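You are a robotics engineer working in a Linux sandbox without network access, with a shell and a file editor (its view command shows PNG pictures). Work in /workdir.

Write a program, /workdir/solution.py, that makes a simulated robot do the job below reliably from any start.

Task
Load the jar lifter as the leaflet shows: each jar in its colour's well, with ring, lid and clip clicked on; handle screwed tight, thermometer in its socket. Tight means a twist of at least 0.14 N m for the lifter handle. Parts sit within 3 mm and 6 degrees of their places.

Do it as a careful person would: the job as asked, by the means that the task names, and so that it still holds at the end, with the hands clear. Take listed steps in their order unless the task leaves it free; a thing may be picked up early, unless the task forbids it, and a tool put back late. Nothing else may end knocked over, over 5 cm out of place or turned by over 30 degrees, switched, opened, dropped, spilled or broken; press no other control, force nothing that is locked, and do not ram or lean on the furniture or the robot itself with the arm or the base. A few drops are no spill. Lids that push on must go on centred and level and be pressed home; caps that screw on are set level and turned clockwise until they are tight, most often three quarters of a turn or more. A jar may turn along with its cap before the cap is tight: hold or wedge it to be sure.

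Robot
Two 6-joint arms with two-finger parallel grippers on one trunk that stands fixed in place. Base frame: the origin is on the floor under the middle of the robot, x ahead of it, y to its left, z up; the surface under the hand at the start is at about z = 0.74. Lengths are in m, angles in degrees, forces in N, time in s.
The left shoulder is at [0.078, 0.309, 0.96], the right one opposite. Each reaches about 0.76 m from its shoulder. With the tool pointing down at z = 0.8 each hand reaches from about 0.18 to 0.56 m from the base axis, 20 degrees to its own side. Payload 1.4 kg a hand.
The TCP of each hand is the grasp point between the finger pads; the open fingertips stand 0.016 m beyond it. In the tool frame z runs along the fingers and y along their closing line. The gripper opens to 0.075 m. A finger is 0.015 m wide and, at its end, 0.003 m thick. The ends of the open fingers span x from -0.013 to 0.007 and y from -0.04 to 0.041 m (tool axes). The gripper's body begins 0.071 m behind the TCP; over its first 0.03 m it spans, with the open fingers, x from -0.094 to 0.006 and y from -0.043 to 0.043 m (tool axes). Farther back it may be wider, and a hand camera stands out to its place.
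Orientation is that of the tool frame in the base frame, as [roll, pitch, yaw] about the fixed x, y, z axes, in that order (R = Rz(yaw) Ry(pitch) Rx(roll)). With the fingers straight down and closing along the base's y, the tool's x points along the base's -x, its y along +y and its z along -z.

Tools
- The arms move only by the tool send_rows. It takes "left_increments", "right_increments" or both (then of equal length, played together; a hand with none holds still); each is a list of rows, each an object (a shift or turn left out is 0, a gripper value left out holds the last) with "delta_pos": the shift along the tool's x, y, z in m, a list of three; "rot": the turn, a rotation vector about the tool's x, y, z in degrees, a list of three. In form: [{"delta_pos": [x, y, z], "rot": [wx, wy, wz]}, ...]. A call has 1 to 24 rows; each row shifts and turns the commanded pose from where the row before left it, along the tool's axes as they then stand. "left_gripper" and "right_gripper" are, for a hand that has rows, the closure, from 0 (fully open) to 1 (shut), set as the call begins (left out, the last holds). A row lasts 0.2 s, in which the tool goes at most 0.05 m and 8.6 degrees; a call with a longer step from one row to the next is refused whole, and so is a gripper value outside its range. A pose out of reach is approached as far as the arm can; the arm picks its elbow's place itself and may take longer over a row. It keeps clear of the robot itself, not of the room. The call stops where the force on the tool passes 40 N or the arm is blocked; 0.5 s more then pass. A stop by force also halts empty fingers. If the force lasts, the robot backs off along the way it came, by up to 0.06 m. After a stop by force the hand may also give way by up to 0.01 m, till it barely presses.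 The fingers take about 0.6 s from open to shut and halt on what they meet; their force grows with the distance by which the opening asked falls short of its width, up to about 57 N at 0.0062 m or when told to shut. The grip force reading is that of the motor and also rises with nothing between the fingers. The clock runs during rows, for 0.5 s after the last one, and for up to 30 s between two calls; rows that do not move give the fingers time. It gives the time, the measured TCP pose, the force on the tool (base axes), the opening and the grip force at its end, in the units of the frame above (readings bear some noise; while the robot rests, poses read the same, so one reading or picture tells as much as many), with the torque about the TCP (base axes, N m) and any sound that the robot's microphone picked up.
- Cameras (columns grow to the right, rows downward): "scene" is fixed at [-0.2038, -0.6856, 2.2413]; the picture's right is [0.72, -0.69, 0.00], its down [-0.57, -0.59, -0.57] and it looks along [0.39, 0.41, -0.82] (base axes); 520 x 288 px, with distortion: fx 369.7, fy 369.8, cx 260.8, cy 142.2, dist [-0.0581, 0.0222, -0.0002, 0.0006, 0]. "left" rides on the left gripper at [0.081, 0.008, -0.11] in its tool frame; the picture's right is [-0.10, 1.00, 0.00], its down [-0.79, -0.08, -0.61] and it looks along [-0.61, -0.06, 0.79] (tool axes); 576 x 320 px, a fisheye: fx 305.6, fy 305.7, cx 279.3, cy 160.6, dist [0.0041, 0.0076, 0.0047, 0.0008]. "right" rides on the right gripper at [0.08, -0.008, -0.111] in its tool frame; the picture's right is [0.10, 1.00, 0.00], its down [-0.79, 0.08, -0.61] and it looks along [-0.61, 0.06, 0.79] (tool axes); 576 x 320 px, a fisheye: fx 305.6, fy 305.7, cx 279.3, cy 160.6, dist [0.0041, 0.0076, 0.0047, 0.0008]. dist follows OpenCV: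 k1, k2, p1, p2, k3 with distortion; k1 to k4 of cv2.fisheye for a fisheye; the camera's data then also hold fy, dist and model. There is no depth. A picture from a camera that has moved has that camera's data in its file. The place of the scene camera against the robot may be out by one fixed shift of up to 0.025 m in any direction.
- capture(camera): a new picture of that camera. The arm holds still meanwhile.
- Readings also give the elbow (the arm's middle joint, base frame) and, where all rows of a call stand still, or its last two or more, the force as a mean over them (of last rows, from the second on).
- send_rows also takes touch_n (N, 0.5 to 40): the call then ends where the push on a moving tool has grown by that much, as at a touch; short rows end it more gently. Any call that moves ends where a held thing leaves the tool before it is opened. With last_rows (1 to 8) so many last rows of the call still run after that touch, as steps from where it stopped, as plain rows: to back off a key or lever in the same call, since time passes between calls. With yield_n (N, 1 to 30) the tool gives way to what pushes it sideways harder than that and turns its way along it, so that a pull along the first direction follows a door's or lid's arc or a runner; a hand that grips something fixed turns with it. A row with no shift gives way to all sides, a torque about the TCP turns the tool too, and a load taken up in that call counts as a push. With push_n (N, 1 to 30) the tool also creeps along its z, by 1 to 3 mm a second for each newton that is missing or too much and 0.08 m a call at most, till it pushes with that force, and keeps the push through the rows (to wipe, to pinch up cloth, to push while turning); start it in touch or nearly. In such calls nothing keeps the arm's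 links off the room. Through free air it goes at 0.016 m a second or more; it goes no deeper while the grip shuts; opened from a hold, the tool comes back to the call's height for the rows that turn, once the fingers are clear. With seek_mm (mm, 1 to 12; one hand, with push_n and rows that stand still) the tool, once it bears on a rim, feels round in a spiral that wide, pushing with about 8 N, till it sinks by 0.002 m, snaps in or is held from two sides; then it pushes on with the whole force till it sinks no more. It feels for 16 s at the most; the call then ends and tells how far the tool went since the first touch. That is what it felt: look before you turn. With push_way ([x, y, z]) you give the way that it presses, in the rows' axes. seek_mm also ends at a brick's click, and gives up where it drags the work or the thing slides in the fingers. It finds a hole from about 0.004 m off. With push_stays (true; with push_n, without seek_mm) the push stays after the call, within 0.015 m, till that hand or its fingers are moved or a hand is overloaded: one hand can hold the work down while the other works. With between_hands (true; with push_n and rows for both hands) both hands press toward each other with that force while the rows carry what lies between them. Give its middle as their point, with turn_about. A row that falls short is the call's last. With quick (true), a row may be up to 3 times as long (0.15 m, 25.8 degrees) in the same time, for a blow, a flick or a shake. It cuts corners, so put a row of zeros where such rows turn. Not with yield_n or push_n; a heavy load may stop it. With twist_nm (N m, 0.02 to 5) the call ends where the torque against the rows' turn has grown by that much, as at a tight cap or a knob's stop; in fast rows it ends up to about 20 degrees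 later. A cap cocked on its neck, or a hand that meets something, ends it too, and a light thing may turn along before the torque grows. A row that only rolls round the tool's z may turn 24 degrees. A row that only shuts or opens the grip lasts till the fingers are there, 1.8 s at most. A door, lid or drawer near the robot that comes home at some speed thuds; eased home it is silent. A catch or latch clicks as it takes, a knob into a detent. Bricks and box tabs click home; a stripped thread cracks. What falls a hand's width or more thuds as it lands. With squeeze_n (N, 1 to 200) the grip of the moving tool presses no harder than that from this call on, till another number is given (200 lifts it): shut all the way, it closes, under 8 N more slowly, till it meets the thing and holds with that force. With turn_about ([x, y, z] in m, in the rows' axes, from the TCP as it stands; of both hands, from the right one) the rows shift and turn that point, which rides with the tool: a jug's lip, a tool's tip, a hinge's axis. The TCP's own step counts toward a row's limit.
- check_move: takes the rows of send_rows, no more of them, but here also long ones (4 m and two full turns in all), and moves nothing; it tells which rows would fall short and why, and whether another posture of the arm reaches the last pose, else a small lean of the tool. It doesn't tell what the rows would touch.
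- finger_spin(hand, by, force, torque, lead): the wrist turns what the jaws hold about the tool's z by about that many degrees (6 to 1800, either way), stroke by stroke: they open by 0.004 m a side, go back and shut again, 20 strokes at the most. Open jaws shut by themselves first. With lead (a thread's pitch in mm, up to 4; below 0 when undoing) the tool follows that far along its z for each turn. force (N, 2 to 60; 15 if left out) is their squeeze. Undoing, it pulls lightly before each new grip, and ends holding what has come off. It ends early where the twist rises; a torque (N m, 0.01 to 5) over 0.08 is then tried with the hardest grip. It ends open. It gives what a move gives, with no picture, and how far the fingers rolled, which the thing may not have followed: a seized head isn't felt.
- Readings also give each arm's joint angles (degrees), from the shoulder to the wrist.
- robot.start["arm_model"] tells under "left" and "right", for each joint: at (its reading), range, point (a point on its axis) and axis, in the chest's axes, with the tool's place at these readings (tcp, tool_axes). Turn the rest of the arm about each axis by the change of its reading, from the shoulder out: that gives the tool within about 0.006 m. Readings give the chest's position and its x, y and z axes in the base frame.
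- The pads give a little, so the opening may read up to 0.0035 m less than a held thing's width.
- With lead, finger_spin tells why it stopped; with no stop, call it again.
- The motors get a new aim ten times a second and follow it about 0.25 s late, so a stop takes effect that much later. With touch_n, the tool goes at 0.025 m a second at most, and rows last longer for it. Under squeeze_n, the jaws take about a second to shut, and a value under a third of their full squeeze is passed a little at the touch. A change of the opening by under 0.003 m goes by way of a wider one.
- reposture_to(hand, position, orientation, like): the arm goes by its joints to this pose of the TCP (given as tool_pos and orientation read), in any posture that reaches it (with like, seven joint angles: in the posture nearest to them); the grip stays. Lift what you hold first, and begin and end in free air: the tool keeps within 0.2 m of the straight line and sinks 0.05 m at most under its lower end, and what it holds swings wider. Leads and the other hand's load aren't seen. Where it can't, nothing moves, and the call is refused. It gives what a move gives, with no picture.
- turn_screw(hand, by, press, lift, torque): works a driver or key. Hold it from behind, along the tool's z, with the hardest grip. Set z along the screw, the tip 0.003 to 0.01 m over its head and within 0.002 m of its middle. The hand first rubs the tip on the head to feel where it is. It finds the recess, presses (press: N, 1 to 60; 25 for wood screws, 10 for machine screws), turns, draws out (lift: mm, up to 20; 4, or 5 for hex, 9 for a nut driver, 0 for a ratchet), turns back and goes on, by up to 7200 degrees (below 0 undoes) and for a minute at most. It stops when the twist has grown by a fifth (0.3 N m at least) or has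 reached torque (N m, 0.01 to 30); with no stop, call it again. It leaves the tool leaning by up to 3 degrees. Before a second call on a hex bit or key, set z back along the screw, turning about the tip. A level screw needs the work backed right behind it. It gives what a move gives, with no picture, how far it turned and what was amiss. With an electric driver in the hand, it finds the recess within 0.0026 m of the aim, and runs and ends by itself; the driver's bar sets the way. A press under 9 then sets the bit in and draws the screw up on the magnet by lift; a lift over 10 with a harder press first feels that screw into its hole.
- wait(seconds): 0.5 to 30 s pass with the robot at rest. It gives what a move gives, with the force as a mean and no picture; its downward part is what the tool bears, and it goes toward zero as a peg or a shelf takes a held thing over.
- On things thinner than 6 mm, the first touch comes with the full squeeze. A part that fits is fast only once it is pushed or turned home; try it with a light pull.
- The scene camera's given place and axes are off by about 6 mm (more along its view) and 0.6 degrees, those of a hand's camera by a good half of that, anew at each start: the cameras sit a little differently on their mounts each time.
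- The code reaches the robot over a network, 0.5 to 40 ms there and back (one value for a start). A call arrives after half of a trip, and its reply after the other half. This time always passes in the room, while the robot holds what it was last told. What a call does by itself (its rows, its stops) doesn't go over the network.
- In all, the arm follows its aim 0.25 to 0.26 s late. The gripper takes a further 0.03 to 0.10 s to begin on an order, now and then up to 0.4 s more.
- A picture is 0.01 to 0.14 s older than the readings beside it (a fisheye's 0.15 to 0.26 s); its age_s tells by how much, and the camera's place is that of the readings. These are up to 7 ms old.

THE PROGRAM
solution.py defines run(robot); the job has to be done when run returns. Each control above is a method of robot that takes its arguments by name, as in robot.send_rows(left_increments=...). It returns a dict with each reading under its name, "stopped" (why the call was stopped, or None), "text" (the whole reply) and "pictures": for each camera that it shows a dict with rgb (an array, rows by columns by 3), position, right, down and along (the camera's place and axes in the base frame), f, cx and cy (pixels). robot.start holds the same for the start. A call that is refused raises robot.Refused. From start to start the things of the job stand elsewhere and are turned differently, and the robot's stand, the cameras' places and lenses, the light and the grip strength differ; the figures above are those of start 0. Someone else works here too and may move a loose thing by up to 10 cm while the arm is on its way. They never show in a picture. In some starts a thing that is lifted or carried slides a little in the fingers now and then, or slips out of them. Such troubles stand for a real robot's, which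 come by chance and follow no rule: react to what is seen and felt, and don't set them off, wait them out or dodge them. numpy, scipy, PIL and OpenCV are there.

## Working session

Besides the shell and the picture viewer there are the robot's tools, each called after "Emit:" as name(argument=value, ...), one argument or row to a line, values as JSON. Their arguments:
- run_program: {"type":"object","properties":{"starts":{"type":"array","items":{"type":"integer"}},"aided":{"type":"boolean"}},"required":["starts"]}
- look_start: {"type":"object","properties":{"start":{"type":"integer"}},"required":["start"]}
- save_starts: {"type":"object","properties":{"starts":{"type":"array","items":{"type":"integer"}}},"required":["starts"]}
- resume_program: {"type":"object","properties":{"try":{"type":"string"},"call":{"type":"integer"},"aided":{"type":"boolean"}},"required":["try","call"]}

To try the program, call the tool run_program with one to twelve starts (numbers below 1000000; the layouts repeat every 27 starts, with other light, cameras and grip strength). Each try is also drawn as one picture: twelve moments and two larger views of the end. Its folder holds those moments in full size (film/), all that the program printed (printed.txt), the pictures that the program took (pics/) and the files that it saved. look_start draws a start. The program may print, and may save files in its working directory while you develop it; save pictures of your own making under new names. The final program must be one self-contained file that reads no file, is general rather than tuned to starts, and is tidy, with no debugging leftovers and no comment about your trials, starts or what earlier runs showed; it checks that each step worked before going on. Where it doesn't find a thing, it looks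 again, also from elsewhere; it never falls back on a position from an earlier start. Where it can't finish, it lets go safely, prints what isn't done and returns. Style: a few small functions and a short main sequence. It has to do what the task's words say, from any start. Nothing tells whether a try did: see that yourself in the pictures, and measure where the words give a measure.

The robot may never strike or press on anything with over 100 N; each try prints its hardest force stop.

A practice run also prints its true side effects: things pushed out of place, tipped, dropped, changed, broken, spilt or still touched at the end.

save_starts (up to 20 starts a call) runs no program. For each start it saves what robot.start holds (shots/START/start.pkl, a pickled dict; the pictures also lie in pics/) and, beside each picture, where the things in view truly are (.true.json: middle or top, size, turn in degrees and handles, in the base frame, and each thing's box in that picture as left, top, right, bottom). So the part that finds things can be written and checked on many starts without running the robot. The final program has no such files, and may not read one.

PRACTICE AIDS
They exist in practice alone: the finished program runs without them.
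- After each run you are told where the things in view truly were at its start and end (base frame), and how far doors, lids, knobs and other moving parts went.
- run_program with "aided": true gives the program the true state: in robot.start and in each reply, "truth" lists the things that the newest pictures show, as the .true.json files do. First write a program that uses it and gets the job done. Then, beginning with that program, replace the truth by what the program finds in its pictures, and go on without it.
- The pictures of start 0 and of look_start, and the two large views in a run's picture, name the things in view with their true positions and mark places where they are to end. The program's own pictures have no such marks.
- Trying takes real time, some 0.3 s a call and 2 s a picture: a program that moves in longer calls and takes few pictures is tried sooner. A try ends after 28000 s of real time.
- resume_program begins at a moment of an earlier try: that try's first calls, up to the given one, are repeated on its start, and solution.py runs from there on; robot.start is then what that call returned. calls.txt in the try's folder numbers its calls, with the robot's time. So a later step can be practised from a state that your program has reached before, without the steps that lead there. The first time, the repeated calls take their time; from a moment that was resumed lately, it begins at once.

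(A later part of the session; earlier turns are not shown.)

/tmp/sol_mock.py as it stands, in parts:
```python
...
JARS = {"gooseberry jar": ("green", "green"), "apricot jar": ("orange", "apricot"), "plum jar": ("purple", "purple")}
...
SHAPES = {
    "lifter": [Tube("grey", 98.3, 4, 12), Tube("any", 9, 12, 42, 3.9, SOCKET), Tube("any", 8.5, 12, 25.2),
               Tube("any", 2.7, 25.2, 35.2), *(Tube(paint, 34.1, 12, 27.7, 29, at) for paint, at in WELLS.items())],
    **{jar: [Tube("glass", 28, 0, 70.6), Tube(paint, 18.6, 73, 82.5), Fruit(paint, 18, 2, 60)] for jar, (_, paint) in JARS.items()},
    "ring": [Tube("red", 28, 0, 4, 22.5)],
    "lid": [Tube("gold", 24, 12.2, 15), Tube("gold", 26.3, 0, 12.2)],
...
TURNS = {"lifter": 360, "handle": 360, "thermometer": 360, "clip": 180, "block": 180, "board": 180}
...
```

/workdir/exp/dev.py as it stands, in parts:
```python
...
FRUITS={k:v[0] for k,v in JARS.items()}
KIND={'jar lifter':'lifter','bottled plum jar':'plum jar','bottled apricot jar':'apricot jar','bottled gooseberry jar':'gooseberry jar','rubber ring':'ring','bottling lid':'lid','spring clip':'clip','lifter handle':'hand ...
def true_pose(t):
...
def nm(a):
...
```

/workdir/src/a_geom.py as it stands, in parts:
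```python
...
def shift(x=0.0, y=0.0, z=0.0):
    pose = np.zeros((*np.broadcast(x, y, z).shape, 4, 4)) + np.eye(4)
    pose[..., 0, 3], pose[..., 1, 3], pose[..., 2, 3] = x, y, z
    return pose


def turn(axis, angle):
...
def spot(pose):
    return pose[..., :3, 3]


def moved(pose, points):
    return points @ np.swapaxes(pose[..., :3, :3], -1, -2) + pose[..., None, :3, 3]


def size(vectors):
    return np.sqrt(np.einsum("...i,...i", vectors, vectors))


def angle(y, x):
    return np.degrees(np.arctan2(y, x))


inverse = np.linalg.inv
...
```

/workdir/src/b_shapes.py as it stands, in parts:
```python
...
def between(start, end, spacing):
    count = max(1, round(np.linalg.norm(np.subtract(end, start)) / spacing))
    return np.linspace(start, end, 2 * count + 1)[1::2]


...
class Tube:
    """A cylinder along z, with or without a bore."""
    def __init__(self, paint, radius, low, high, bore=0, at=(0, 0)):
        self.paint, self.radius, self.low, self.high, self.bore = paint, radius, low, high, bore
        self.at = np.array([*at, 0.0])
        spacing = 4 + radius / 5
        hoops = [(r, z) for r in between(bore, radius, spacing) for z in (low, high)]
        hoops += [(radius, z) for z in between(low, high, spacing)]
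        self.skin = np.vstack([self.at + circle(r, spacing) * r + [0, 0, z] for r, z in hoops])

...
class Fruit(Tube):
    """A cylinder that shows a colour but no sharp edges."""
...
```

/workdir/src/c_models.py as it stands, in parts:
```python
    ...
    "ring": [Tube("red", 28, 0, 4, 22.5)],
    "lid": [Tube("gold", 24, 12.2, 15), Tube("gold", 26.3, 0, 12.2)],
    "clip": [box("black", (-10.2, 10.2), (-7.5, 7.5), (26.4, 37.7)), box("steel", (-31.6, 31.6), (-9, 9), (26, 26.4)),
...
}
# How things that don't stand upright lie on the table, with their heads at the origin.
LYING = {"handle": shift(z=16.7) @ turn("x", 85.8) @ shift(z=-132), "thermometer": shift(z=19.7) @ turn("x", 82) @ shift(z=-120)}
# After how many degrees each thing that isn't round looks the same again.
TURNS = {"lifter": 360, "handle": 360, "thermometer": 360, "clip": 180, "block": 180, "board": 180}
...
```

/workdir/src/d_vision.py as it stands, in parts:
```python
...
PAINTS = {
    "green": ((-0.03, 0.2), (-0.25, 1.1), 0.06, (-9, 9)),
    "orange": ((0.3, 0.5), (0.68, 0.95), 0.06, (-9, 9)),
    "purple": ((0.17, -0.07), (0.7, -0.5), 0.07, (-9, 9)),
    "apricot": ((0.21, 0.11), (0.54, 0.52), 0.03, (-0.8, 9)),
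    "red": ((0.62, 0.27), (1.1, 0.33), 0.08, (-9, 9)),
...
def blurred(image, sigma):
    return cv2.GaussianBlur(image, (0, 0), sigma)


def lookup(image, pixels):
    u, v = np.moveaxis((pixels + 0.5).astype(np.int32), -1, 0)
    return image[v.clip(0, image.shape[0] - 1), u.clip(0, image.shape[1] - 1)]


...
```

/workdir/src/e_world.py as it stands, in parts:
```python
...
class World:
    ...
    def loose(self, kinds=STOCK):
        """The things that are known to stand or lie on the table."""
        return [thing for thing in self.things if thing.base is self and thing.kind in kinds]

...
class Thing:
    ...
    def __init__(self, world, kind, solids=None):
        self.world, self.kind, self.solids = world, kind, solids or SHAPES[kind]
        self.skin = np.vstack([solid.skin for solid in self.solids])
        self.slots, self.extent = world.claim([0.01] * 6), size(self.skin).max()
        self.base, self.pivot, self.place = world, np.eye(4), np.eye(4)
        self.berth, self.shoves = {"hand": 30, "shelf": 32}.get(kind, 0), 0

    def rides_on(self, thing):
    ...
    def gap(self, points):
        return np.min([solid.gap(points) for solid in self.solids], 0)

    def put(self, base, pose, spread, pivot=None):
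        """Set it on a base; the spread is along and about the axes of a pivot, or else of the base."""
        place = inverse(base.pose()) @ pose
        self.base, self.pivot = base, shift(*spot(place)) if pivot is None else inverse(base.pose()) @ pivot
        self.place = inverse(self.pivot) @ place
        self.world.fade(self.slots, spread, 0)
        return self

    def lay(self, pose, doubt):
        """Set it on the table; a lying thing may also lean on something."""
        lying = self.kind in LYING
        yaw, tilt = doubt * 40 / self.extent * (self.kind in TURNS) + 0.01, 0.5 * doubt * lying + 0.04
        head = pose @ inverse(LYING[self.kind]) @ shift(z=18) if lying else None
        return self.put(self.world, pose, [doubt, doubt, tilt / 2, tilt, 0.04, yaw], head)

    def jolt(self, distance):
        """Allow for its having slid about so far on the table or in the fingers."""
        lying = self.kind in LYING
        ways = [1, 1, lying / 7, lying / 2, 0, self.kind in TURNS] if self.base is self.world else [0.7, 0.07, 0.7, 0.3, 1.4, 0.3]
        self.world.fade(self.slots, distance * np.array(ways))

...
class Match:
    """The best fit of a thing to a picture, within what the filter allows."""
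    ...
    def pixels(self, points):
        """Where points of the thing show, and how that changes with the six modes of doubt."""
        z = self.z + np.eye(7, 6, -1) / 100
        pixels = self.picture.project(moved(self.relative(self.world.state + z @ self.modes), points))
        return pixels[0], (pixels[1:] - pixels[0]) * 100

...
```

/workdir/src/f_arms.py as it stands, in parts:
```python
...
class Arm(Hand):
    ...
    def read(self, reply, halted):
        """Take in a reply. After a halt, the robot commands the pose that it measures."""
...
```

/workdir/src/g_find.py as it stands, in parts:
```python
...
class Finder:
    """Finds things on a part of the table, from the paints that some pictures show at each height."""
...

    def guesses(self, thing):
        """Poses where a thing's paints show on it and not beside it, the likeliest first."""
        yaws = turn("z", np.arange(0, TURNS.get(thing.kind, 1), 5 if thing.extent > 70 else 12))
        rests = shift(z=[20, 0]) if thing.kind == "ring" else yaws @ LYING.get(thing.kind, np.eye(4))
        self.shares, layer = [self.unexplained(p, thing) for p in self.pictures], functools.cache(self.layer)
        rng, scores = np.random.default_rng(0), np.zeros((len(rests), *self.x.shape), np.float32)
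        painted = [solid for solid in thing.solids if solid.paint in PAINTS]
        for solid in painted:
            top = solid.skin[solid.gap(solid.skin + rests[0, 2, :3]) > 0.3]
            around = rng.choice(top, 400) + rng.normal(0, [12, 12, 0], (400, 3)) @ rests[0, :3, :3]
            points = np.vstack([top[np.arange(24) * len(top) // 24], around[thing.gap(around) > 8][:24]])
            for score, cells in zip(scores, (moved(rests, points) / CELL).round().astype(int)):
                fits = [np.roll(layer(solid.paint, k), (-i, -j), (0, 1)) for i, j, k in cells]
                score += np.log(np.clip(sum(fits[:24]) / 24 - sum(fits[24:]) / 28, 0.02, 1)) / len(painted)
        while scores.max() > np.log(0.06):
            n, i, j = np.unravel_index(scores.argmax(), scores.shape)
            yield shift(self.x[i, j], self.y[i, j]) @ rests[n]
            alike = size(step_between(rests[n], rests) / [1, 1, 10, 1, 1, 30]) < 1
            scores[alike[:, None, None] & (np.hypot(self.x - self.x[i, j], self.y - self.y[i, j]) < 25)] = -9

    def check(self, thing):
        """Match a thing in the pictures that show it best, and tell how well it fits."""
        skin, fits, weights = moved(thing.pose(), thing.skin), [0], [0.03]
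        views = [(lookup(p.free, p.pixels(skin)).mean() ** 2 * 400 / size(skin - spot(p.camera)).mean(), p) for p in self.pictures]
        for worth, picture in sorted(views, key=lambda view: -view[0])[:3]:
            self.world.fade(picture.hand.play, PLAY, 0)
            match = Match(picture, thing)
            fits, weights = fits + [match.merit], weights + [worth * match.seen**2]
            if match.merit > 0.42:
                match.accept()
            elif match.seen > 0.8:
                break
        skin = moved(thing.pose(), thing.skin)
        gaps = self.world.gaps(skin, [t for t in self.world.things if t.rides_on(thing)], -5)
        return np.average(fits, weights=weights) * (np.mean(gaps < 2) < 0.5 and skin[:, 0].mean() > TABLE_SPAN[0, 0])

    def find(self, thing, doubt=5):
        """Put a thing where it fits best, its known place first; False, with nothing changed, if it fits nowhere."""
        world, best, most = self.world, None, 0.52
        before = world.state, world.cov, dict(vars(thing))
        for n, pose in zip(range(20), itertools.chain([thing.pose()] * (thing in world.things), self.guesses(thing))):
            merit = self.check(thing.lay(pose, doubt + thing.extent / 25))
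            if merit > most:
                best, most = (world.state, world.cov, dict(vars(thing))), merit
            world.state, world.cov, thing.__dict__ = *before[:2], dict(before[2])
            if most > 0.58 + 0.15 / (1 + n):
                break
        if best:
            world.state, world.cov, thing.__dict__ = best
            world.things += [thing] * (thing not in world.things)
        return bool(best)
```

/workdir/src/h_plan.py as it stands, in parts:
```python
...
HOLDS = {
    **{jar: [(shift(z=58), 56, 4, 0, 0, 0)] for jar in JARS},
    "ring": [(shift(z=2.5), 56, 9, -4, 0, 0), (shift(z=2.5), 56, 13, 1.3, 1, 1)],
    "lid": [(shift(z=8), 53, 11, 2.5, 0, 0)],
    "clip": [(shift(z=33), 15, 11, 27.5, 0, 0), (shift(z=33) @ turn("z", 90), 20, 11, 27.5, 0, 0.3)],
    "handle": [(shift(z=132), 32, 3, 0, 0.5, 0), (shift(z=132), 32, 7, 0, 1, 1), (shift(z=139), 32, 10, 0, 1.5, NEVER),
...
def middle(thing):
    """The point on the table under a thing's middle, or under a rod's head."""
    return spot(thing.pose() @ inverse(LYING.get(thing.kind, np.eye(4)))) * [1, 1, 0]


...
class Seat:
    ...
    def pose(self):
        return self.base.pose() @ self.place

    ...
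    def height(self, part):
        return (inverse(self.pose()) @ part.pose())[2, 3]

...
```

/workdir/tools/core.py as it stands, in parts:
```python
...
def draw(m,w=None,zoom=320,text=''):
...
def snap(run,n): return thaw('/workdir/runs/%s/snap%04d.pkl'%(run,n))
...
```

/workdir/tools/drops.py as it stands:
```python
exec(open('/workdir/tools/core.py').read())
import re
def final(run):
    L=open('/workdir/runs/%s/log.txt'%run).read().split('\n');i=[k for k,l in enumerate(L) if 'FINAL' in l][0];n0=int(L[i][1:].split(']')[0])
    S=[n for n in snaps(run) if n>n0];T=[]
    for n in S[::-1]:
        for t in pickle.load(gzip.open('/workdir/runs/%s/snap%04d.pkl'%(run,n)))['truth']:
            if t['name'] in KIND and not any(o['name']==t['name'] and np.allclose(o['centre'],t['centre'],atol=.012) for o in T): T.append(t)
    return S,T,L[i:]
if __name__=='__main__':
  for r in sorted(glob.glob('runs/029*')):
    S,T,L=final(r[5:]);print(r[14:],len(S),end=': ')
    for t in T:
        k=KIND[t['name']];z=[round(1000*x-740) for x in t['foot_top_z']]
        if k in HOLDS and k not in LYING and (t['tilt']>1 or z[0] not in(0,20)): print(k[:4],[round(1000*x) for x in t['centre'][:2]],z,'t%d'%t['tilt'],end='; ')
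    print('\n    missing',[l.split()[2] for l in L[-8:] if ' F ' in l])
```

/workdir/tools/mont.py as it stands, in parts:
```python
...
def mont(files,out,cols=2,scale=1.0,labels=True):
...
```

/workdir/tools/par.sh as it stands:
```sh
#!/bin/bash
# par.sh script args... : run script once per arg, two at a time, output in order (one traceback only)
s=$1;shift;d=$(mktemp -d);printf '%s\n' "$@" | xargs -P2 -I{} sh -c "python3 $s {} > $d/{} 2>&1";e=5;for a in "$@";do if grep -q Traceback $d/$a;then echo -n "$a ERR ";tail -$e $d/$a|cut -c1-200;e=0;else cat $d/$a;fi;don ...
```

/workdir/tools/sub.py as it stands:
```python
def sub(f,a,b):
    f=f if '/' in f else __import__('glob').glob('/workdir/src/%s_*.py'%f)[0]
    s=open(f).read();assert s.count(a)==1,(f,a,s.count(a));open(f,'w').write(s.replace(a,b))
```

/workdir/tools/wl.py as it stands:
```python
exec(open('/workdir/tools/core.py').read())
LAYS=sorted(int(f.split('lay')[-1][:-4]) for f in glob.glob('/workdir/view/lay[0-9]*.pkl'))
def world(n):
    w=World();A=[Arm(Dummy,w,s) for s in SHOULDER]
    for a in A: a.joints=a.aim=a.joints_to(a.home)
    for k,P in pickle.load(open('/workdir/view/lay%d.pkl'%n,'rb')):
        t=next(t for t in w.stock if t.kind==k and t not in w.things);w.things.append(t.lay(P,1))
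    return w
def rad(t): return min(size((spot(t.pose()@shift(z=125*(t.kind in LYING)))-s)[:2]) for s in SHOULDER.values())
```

View /workdir/view/a.png

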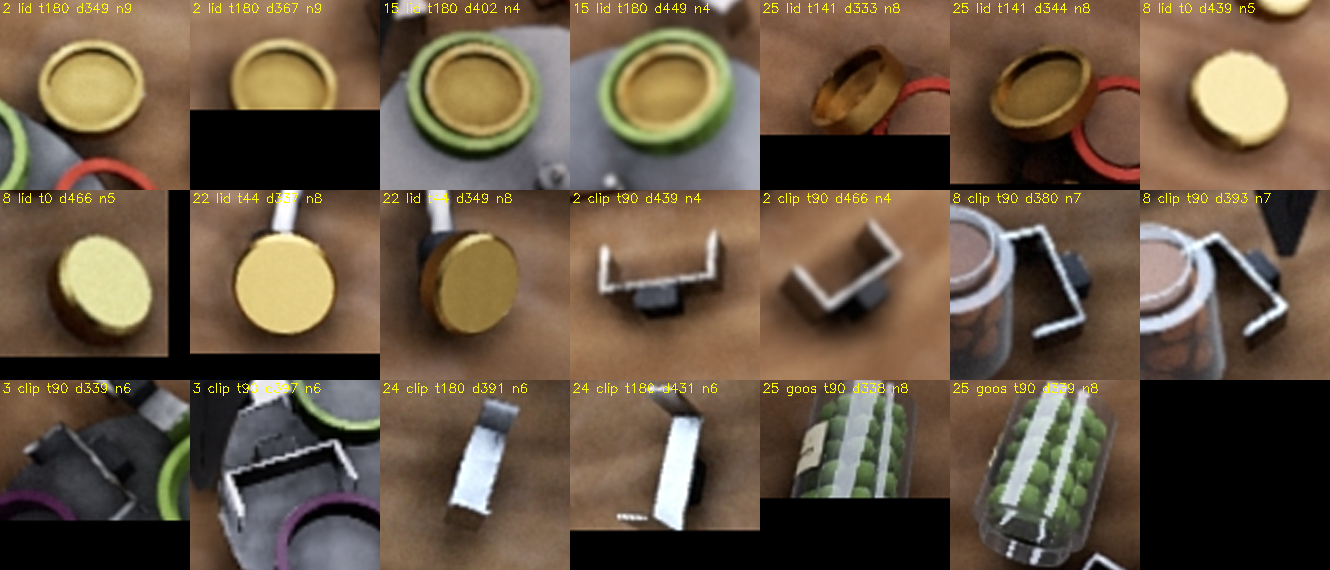

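```bash
cd /workdir && cat > /tmp/e4.py <<'E'
exec(open('/workdir/tools/sub.py').read())
sub('c','''Tube("gold", 26.3, 0, 12.2)],''','''Tube("gold", 26.3, 0, 12.2), Tube("glass", 21.6, 0, 0.1)],''')
sub('c','''# How things that don't stand upright lie on the table, with their heads at the origin.
LYING = {"handle": shift(z=16.7) @ turn("x", 85.8) @ shift(z=-132), "thermometer": shift(z=19.7) @ turn("x", 82) @ shift(z=-120)}
''','''RODS = ["handle", "thermometer"]


def lies(middle, *ways):
    """Poses that have a thing's middle over the origin, one for each tilt and height."""
    return [shift(z=height) @ turn("x", tilt) @ shift(z=-middle) for tilt, height in ways]


# How things come to lie, the usual way first; a rod's head counts as its middle.
LIES = {
    **{kind: [np.eye(4)] for kind in SHAPES},
    **{jar: lies(40, (0, 40), (90, 28)) for jar in JARS},
    "ring": lies(2, (0, 2), (28, 15)),
    "lid": lies(7.5, (0, 7.5), (28, 19), (62, 27), (90, 26.3), (152, 19), (180, 7.5)),
    "clip": lies(26, (0, 26), (90, 9), (180, 11.7)),
    "handle": lies(132, (85.8, 16.7)),
    "thermometer": lies(120, (82, 19.7)),
}
''')
sub('e','''        self.berth, self.shoves = {"hand": 30, "shelf": 32}.get(kind, 0), 0
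''','''        self.berth, self.shoves, self.fallen = {"hand": 30, "shelf": 32}.get(kind, 0), 0, False
''')
sub('e','''    def lay(self, pose, doubt):
        """Set it on the table; a lying thing may also lean on something."""
        lying = self.kind in LYING
        yaw, tilt = doubt * 40 / self.extent * (self.kind in TURNS) + 0.01, 0.5 * doubt * lying + 0.04
        head = pose @ inverse(LYING[self.kind]) @ shift(z=18) if lying else None
        return self.put(self.world, pose, [doubt, doubt, tilt / 2, tilt, 0.04, yaw], head)

    def jolt(self, distance):
        """Allow for its having slid about so far on the table or in the fingers."""
        lying = self.kind in LYING
        ways = [1, 1, lying / 7, lying / 2, 0, self.kind in TURNS] if self.base is self.world else [0.7, 0.07, 0.7, 0.3, 1.4, 0.3]
''','''    def askew(self, pose):
        """Whether it would lean on something at this pose; rings also lie true on their pegs."""
        rests = [lie for lie in LIES[self.kind] if abs(lie[2, :3]).max() > 0.98] + [shift(z=20)] * (self.kind == "ring")
        return self.kind in HOLDS and size((rests - pose)[:, 2] * [20, 20, 20, 1]).min() > 2.5

    def lay(self, pose, doubt):
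        """Set it on the table; a rod's tip may also rest on something."""
        if self.askew(pose):
            return self.put(self.world, pose, [doubt] * 3 + [70 * doubt / self.extent] * 3, shift(*moved(pose, self.skin).mean(0)))
        rod, turns = self.kind in RODS, self.kind in TURNS or abs(pose[2, 2]) < 0.5
        yaw, tilt = doubt * 40 / self.extent * turns + 0.01, 0.5 * doubt * rod + 0.04
        head = pose @ inverse(LIES[self.kind][0]) @ shift(z=18) if rod else None
        return self.put(self.world, pose, [doubt, doubt, tilt / 2, tilt, 0.04, yaw], head)

    def jolt(self, distance):
        """Allow for its having slid about so far on the table or in the fingers."""
        rod = self.kind in RODS
        ways = [1, 1, rod / 7, rod / 2, 0, self.kind in TURNS] if self.base is self.world else [0.7, 0.07, 0.7, 0.3, 1.4, 0.3]
''')
sub('g','''    def guesses(self, thing):
        """Poses where a thing's paints show on it and not beside it, the likeliest first."""
        yaws = turn("z", np.arange(0, TURNS.get(thing.kind, 1), 5 if thing.extent > 70 else 12))
        rests = shift(z=[20, 0]) if thing.kind == "ring" else yaws @ LYING.get(thing.kind, np.eye(4))
''','''    def guesses(self, thing, lie, heights):
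        """Poses where a thing's paints show on it and not beside it, the likeliest first."""
        yaws = np.arange(0, TURNS.get(thing.kind, 1) if abs(lie[2, 2]) > 0.99 else 360, 5 if thing.extent > 70 else 12)
        rests = (shift(z=heights)[:, None] @ turn("z", yaws) @ lie).reshape(-1, 4, 4)
''')
sub('g','''        for n, pose in zip(range(20), itertools.chain([thing.pose()] * (thing in world.things), self.guesses(thing))):
            merit = self.check(thing.lay(pose, doubt + thing.extent / 25))
            if merit > most:
                best, most = (world.state, world.cov, dict(vars(thing))), merit
            world.state, world.cov, thing.__dict__ = *before[:2], dict(before[2])
            if most > 0.58 + 0.15 / (1 + n):
''','''        for n, pose in enumerate(self.candidates(thing)):
            merit = self.check(thing.lay(pose, doubt + thing.extent / 25)) - 0.03 * thing.askew(pose)
            if merit > most:
                best, most = (world.state, world.cov, dict(vars(thing), fallen=False)), merit
            world.state, world.cov, thing.__dict__ = *before[:2], dict(before[2])
            if most > 0.58 + 0.15 / (1 + n) and not thing.fallen:
''')
sub('g','''    def check(self, thing):''','''    def candidates(self, thing):
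        """A thing's known pose, then guesses: for its usual lie, or for any lie and height if it may have fallen."""
        if thing in self.world.things:
            yield thing.pose()
        if thing.fallen:
            for lie, heights in itertools.product(LIES[thing.kind], ([0], [12, 24])):
                yield from itertools.islice(self.guesses(thing, lie, heights), 9 // len(LIES[thing.kind]) + 1)
        else:
            yield from itertools.islice(self.guesses(thing, LIES[thing.kind][0], [20, 0] if thing.kind == "ring" else [0]), 19)

    def check(self, thing):''')
sub('g','''"""Put a thing where it fits best, its known place first; False,''','''"""Put a thing where it fits best; False,''')
import re
for f in __import__('glob').glob('/workdir/src/*.py'):
    s=open(f).read();s=re.sub(r'LYING\.get\((\w+)\.kind, np\.eye\(4\)\)',r'LIES[\1.kind][0]',s).replace('LYING','RODS');open(f,'w').write(s)
E
python3 /tmp/e4.py; sed -i 's/LYING/RODS/g' tools/wl.py tools/drops.py tools/mock2.py tools/r1.py; grep -n "RODS\[" src/* tools/mock2.py tools/r1.py
cat > tools/d1.py <<'E'
# wide search for dropped parts on the run-029 data
exec(open('/workdir/tools/drops.py').read().split("if __name__")[0])
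run='029_start'+sys.argv[1];S,T,_=final(run)
w,a,p,_=snap(run,S[0]);pics=[]
first=int([l for l in _ if 0] or [l for l in open('runs/%s/log.txt'%run).read().split('FINAL')[1].split('\n') if 'find' in l][0][1:].split(']')[0])
for n in S:
    if n<=first:
        w2,a2,p,_=snap(run,n);p.hand.world=w;pics.append(p)
F=Finder(w,pics);F.find(w.lifter);off=spot(w.lifter.pose())*[1,1,0]-np.array([x for x in T if x['name']=='jar lifter'][0]['centre'])*[1000,1000,0]
lost=[t for t in w.stock if t not in w.things]
for t in w.loose()[1:]: F.find(t)
ims=[];M=[];check=Finder.check
def ch(s,t): r=check(s,t);M.append((round(float(r),2),round(np.degrees(np.arccos(np.clip(t.pose()[2,2],-1,1))))));return r
Finder.check=ch
for t in sorted(lost,key=lambda t:-t.extent):
    t.fallen=True;del M[:];t0=time.time();ok=F.find(t)
    TT=[x for x in T if KIND[x['name']]==t.kind]
    c=spot(t.pose()@shift(z=TT[0]['size'][2]*500))-off;x=min(TT,key=lambda x:size(np.array(x['centre'])*1000-[0,0,740]-c));e=c-np.array(x['centre'])*1000+[0,0,740];tl=np.degrees(np.arccos(np.clip(t.pose()[2,2],-1,1)))
    good=ok and size(e)<7 and abs(tl-x['tilt'])<6
    print(sys.argv[1],t.kind[:4],'ok' if good else 'BAD' if ok else 'NONE',*(('err',e.round(),'t%d/%.0f'%(x['tilt'],tl)) if ok else ()),sorted(M)[::-1][:1 if good else 4],'%.0fs'%(time.time()-t0))
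    if ok and not good:
        P=min((p for p in pics if lookup(p.free,p.pixels(spot(t.pose())[None])[0])),key=lambda p:size(spot(p.camera-t.pose())));cv2.imwrite('/tmp/bad_%s_%s.png'%(sys.argv[1],nm(t)),draw(Match(P,t),110,240,sys.argv[1]))
E
rm -f /tmp/bad_*; tools/par.sh tools/d1.py 1 2 3 8 15 18 22 24 25 26 | sed 's/\.0\b//g; s/  */ /g'
```

```text
1 goos ok err [-2 1 1] t0/0 [(0.73, 1)] 7s
1 clip ok err [-1 1 -0] t0/0 [(0.74, 0)] 6s
1 clip ok err [ 0 1 -0] t90/90 [(0.65, 90)] 5s
1 ring ok err [-0 1 -0] t33/33 [(0.85, 33)] 4s
1 lid ok err [-0 -0 1] t32/31 [(0.71, 31)] 9s
1 lid ok err [-0 0 -1] t22/22 [(0.69, 22)] 10s
2 apri ok err [-1 4 1] t0/0 [(0.74, 1)] 5s
2 clip ok err [-3 1 -0] t0/0 [(0.7, 1)] 7s
2 clip BAD err [6 4 5] t90/119 [(0.63, 119), (0.61, 118), (0.56, 90), (0.55, 90)] 5s
2 ring ok err [0 2 0] t25/28 [(0.7, 28)] 3s
2 lid ok err [-1 0 4] t180/179 [(0.81, 179)] 7s
2 lid NONE [(0.35, 180), (0.33, 28), (0.32, 28), (0.31, 152)] 6s
3 plum ok err [-1 1 1] t0/0 [(0.72, 0)] 6s
3 clip ok err [ 0 0 -2] t11/10 [(0.69, 10)] 6s
3 clip NONE [(0.47, 82), (0.46, 80), (0.45, 81), (0.44, 90)] 5s
3 ring ok err [1 0 1] t41/40 [(0.75, 41)] 4s
3 lid ok err [1 0 1] t0/0 [(0.76, 3)] 9s
3 lid NONE [(0.55, 45), (0.51, 180), (0.48, 51), (0.47, 0)] 9s
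8 goos BAD err [5 4 2] t0/15 [(0.65, 15), (0.63, 10), (0.61, 14), (0.57, 0)] 5s
8 clip ok err [-2 -2 -0] t90/90 [(0.63, 90)] 6s
8 clip ok err [ 3 -1 -0] t90/90 [(0.58, 90)] 6s
8 ring ok err [-1 -1 0] t0/0 [(0.89, 0)] 4s
8 lid ok err [-3 -2 0] t0/0 [(0.8, 0)] 11s
8 lid ok err [-3 -2 1] t0/0 [(0.73, 3)] 9s
15 goos BAD err [ 5 8 -0] t90/90 [(0.59, 95), (0.59, 95), (0.59, 90), (0.59, 90)] 6s
15 clip ok err [-1 -0 -0] t0/0 [(0.7, 1)] 8s
15 clip ok err [ 1 -2 0] t90/90 [(0.55, 96)] 8s
15 ring ok err [-0 -1 -1] t40/40 [(0.82, 40)] 6s
15 lid ok err [0 2 0] t0/0 [(0.78, 0)] 13s
15 lid NONE [(0.52, 66), (0.47, 66), (0.28, 0), (0.27, 180)] 14s
18 apri ok err [-0 1 1] t0/0 [(0.76, 0)] 7s
18 clip ok err [-0 1 -0] t0/0 [(0.73, 2)] 8s
18 clip BAD err [ 6 -4 -0] t180/153 [(0.59, 153), (0.58, 167), (0.51, 0), (0.49, 12)] 7s
18 ring BAD err [ 343 -215 -8] t0/38 [(0.61, 38), (0.54, 39), (0.46, 50), (0.44, 3)] 4s
18 lid ok err [-1 1 0] t0/2 [(0.79, 2)] 10s
18 lid BAD err [-255 -455 8] t0/126 [(0.79, 126), (0.76, 126), (0.76, 4), (0.75, 126)] 10s
22 plum ok err [1 1 1] t0/0 [(0.73, 0)] 8s
22 clip ok err [ 1 2 -0] t180/180 [(0.68, 180)] 9s
22 clip ok err [-1 1 -0] t90/90 [(0.62, 90)] 8s
22 ring ok err [-1 0 1] t11/11 [(0.86, 11)] 4s
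22 lid ok err [0 0 0] t22/21 [(0.8, 21)] 12s
22 lid ok err [ 2 1 -1] t44/46 [(0.77, 46)] 14s
24 plum NONE [(0.44, 105), (0.4, 77), (0.4, 0), (0.4, 0)] 8s
24 clip ok err [ 5 -1 -0] t180/180 [(0.65, 180)] 7s
24 clip ok err [ 3 -0 -0] t90/90 [(0.59, 90)] 6s
24 ring ok err [ 1 -0 -3] t17/16 [(0.79, 16)] 4s
24 lid ok err [ 0 -1 0] t0/0 [(0.76, 2)] 13s
24 lid ok err [-2 -1 0] t0/0 [(0.74, 3)] 12s
25 goos BAD err [10 -5 -0] t90/90 [(0.54, 90), (0.53, 102), (0.53, 99), (0.53, 90)] 5s
25 clip ok err [ 1 1 -2] t9/10 [(0.71, 10)] 7s
25 clip ok err [-1 0 -0] t90/90 [(0.6, 90)] 6s
25 ring ok err [ 0 -1 -0] t0/0 [(0.88, 0)] 4s
25 lid ok err [-0 -1 1] t9/8 [(0.77, 8)] 9s
25 lid BAD err [ -39 -534 15] t9/49 [(0.59, 49), (0.55, 148), (0.53, 154), (0.53, 136)] 8s
26 clip ok err [-0 -2 -0] t0/0 [(0.74, 1)] 7s
26 clip NONE [(0.44, 90), (0.43, 7), (0.42, 114), (0.42, 90)] 5s
26 ring ok err [ 0 -1 -1] t14/15 [(0.84, 15)] 4s
26 lid ok err [-1 -0 0] t22/21 [(0.73, 21)] 11s
26 lid ok err [-1 -2 -0] t19/17 [(0.74, 17)] 10s
```

```bash
cd /workdir && cat > /tmp/c.py <<'E'
exec(open('/workdir/tools/drops.py').read().split("if __name__")[0])
ims=[cv2.resize(cv2.imread(f),(190,190)) for f in sorted(glob.glob('/tmp/bad_*'))]
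for st,k,xy in [(2,'lid',(493,-136)),(3,'lid',(396,-90)),(18,'ring',(424,-41)),(26,'clip',(302,25)),(24,'plum jar',(138,-295)),(8,'gooseberry jar',(401,-22))]:
    run='029_start%d'%st;S,T,_=final(run);t=min((t for t in T if KIND[t['name']]==k),key=lambda t:size(np.array(t['centre'][:2])*1000-xy));c=np.array(t['centre'])*1000-[0,0,740]
    V=[]
    for n in S[:10]:
        w,a,p,_=snap(run,n);off=spot(w.lifter.pose())*[1,1,0]-np.array([x for x in T if x['name']=='jar lifter'][0]['centre'])*[1000,1000,0];px=p.pixels((c+off)[None])[0]
        if lookup(p.free,px): V.append((size(c-spot(p.camera)),n,p,px))
    for d,n,p,px in (sorted(V)*2)[:2]:
        s=190/(120*305/d);im=cv2.warpAffine(p.data['rgb'][...,::-1].copy(),np.array([[-s,0,95+s*px[0]],[0,-s,95+s*px[1]]]),(190,190),flags=cv2.INTER_CUBIC);cv2.putText(im,'%d %s t%d d%d n%d'%(st,k[:4],t['tilt'],d,len(V)),(2,12),0,.42,(0,255,255),1);ims.append(im)
mont(ims,'view/a.png',8,1)
E
python3 /tmp/c.py
```

```text
(no output)
```

View /workdir/view/a.png

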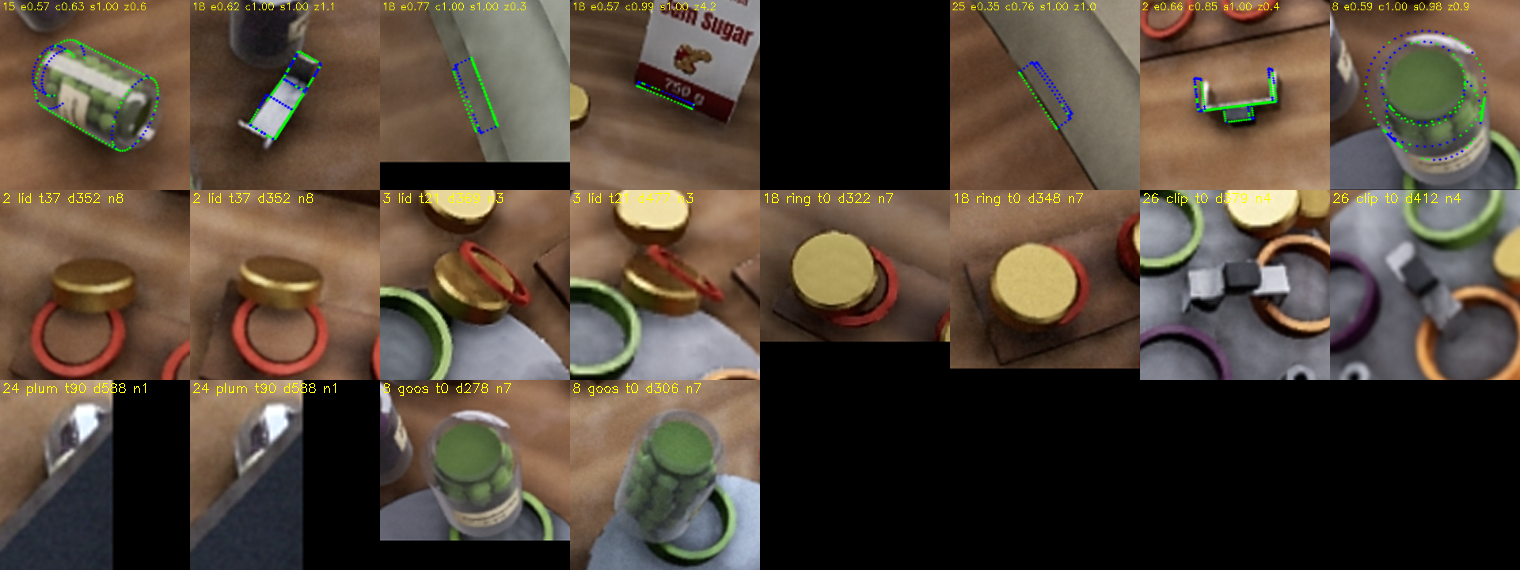

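```bash
cd /workdir && cat > /tmp/e5.py <<'E'
exec(open('/workdir/tools/sub.py').read())
sub('b','for z in between(low, high, spacing)]\n        self.skin','for z in between(low, high, spacing) if high > low]\n        self.skin')
sub('g','''        painted = [solid for solid in thing.solids if solid.paint in PAINTS]
        for solid in painted:
            top = solid.skin[solid.gap(solid.skin + rests[0, 2, :3]) > 0.3]
            around = rng.choice(top, 400) + rng.normal(0, [12, 12, 0], (400, 3)) @ rests[0, :3, :3]
''','''        tops = {solid: solid.skin[solid.gap(solid.skin + lie[2, :3]) > 0.3] for solid in thing.solids}
        painted = [(solid, top) for solid, top in tops.items() if solid.paint in PAINTS and len(top)]
        for solid, top in painted:
            around = rng.choice(top, 400) + rng.normal(0, [12, 12, 0], (400, 3)) @ lie[:3, :3]
''')
sub('g',' - 0.03 * thing.askew(pose)','')
sub('g','[0], [0.03]','[0], [0.2 if thing.askew(thing.pose()) else 0.03]')
E
python3 /tmp/e5.py
cat > /tmp/j.py <<'E'
exec(open('/workdir/tools/drops.py').read().split("if __name__")[0])
V={'old':lambda p:[Tube("glass", 28, 0, 70.6), Tube(p, 18.6, 73, 82.5), Fruit(p, 18, 2, 60)],
 'disc':lambda p:[Tube("glass", 28, 0, 70.6), Tube("any", 18.6, 73, 82.5),Fruit(p,18.6,82.5,82.5), Fruit(p, 18, 2, 60)],
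 'neck':lambda p:[Tube("glass", 28, 0, 70.6), Tube("any", 21, 72, 82.3),Tube(p,18.6,82.5,82.5), Fruit(p, 18, 2, 60)],
 'neck2':lambda p:[Tube("glass", 28, 0, 70.6), Tube("any", 21, 72, 82.3),Tube(p,18.6,82.5,82.5), Fruit(p, 22, 3, 64)]}
v=V[sys.argv[1]];R=[]
for st in (54,55,58,60,62,63,66,76):
    run='028_start%d'%st
    ns=[(int(m[1]),m[2]) for m in re.finditer(r'\[(\d+)\]  see . (\w+ jar) T',open('runs/%s/log.txt'%run).read())][:120:12]
    for n,k in ns:
        w,a,p,T=snap(run,n);t=next(t for t in w.stock if t.kind==k);t.solids=v(JARS[k][1]);m=Match(p,t)
        if m.seen>.4: R.append((m.edge,m.colour))
print(sys.argv[1],len(R),np.mean(R,0),np.percentile(R,10,0))
for k in JARS: SHAPES[k]=v(JARS[k][1])
for st in (15,25):
    run='029_start%d'%st;S,T,_=final(run);w,a,p,_=snap(run,S[0]);pics=[]
    for n in S[:9]: p=snap(run,n)[2];p.hand.world=w;pics.append(p)
    F=Finder(w,pics);F.find(w.lifter);t=w.stock[6];st0=w.state,w.cov;out=[]
    for g in itertools.islice(F.guesses(t,LIES[t.kind][1],[0]),6):
        r=F.check(t.lay(g,8));out.append('%.2f/%.0f'%(r,angle(t.pose()[1,2],t.pose()[0,2])));w.state,w.cov=st0
    print('  ',st,out)
E
tools/par.sh /tmp/j.py old disc neck neck2
cat > /tmp/t.py <<'E'
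exec(open('/workdir/tools/drops.py').read().split("if __name__")[0])
for st,k,xy in [(2,'lid',(493,-136)),(3,'lid',(396,-90)),(25,'lid',(491,-127)),(15,'lid',(357,36)),(22,'lid',(489,-157))]:
    run='029_start%d'%st;S,T,_=final(run);t=min((t for t in T if KIND[t['name']]==k),key=lambda t:size(np.array(t['centre'][:2])*1000-xy));c=np.array(t['centre'])*1000-[0,0,737];out=[]
    for n in S[:10]:
        w,a,p,_=snap(run,n);off=spot(w.lifter.pose())*[1,1,0]-np.array([x for x in T if x['name']=='jar lifter'][0]['centre'])*[1000,1000,0];px=p.pixels((c+off)[None])[0]
        if lookup(p.free,px): out.append(lookup(blurred(p.tint,2),px)[:2].round(2))
    print(st,*out)
E
python3 /tmp/t.py
```

```text
old 51 [0.7 0.5] [0.6 0.2]
   15 ['0.60/44', '0.60/45', '0.58/46', '0.59/44', '0.57/46', '0.59/44']
   25 ['0.54/-28', '0.56/-29', '0.53/-27', '0.51/-15', '0.55/-29', '0.51/-15']
disc 51 [0.7 0.5] [0.6 0.2]
   15 ['0.62/-136', '0.61/-136', '0.61/-135', '0.62/-136', '0.44/-141', '0.61/-136']
   25 ['0.64/152', '0.63/-29', '0.67/151', '0.63/-29', '0.60/-27', '0.61/152']
neck 44 [0.6 0.5] [0.5 0.2]
   15 ['0.62/-134', '0.49/-139', '0.61/-136', '0.61/-136', '0.43/-146', '0.61/-136']
   25 ['0.62/151', '0.63/-29', '0.65/151', '0.62/-30', '0.60/-27', '0.62/151']
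neck2 44 [0.6 0.4] [0.5 0.2]
   15 ['0.63/-136', '0.59/44', '0.62/-136', '0.59/44', '0.52/-137', '0.59/45']
   25 ['0.64/-30', '0.62/-28', '0.63/-31', '0.63/-29', '0.63/151', '0.63/151']
2 [0.3 0.6] [0.2 0.5] [0.2 0.6] [0.3 0.6] [0.2 0.5] [0.3 0.6] [0.3 0.7] [0.2 0.6]
3 [0.4 0.7] [0.4 0.7] [0.1 0.4]
25 [0.1 0.4] [0.1 0.4] [0.1 0.6] [0.3 0.7] [0.3 0.7] [0.2 0.7] [0.2 0.6] [0.4 0.8]
15 [0.2 0.6] [0.1 0.5] [0.2 0.6] [0.2 0.5]
22 [0.4 0.8] [0.3 0.7] [0.2 0.5] [0.2 0.7] [0.2 0.5] [0.2 0.5] [0.2 0.6] [0.2 0.5]
```

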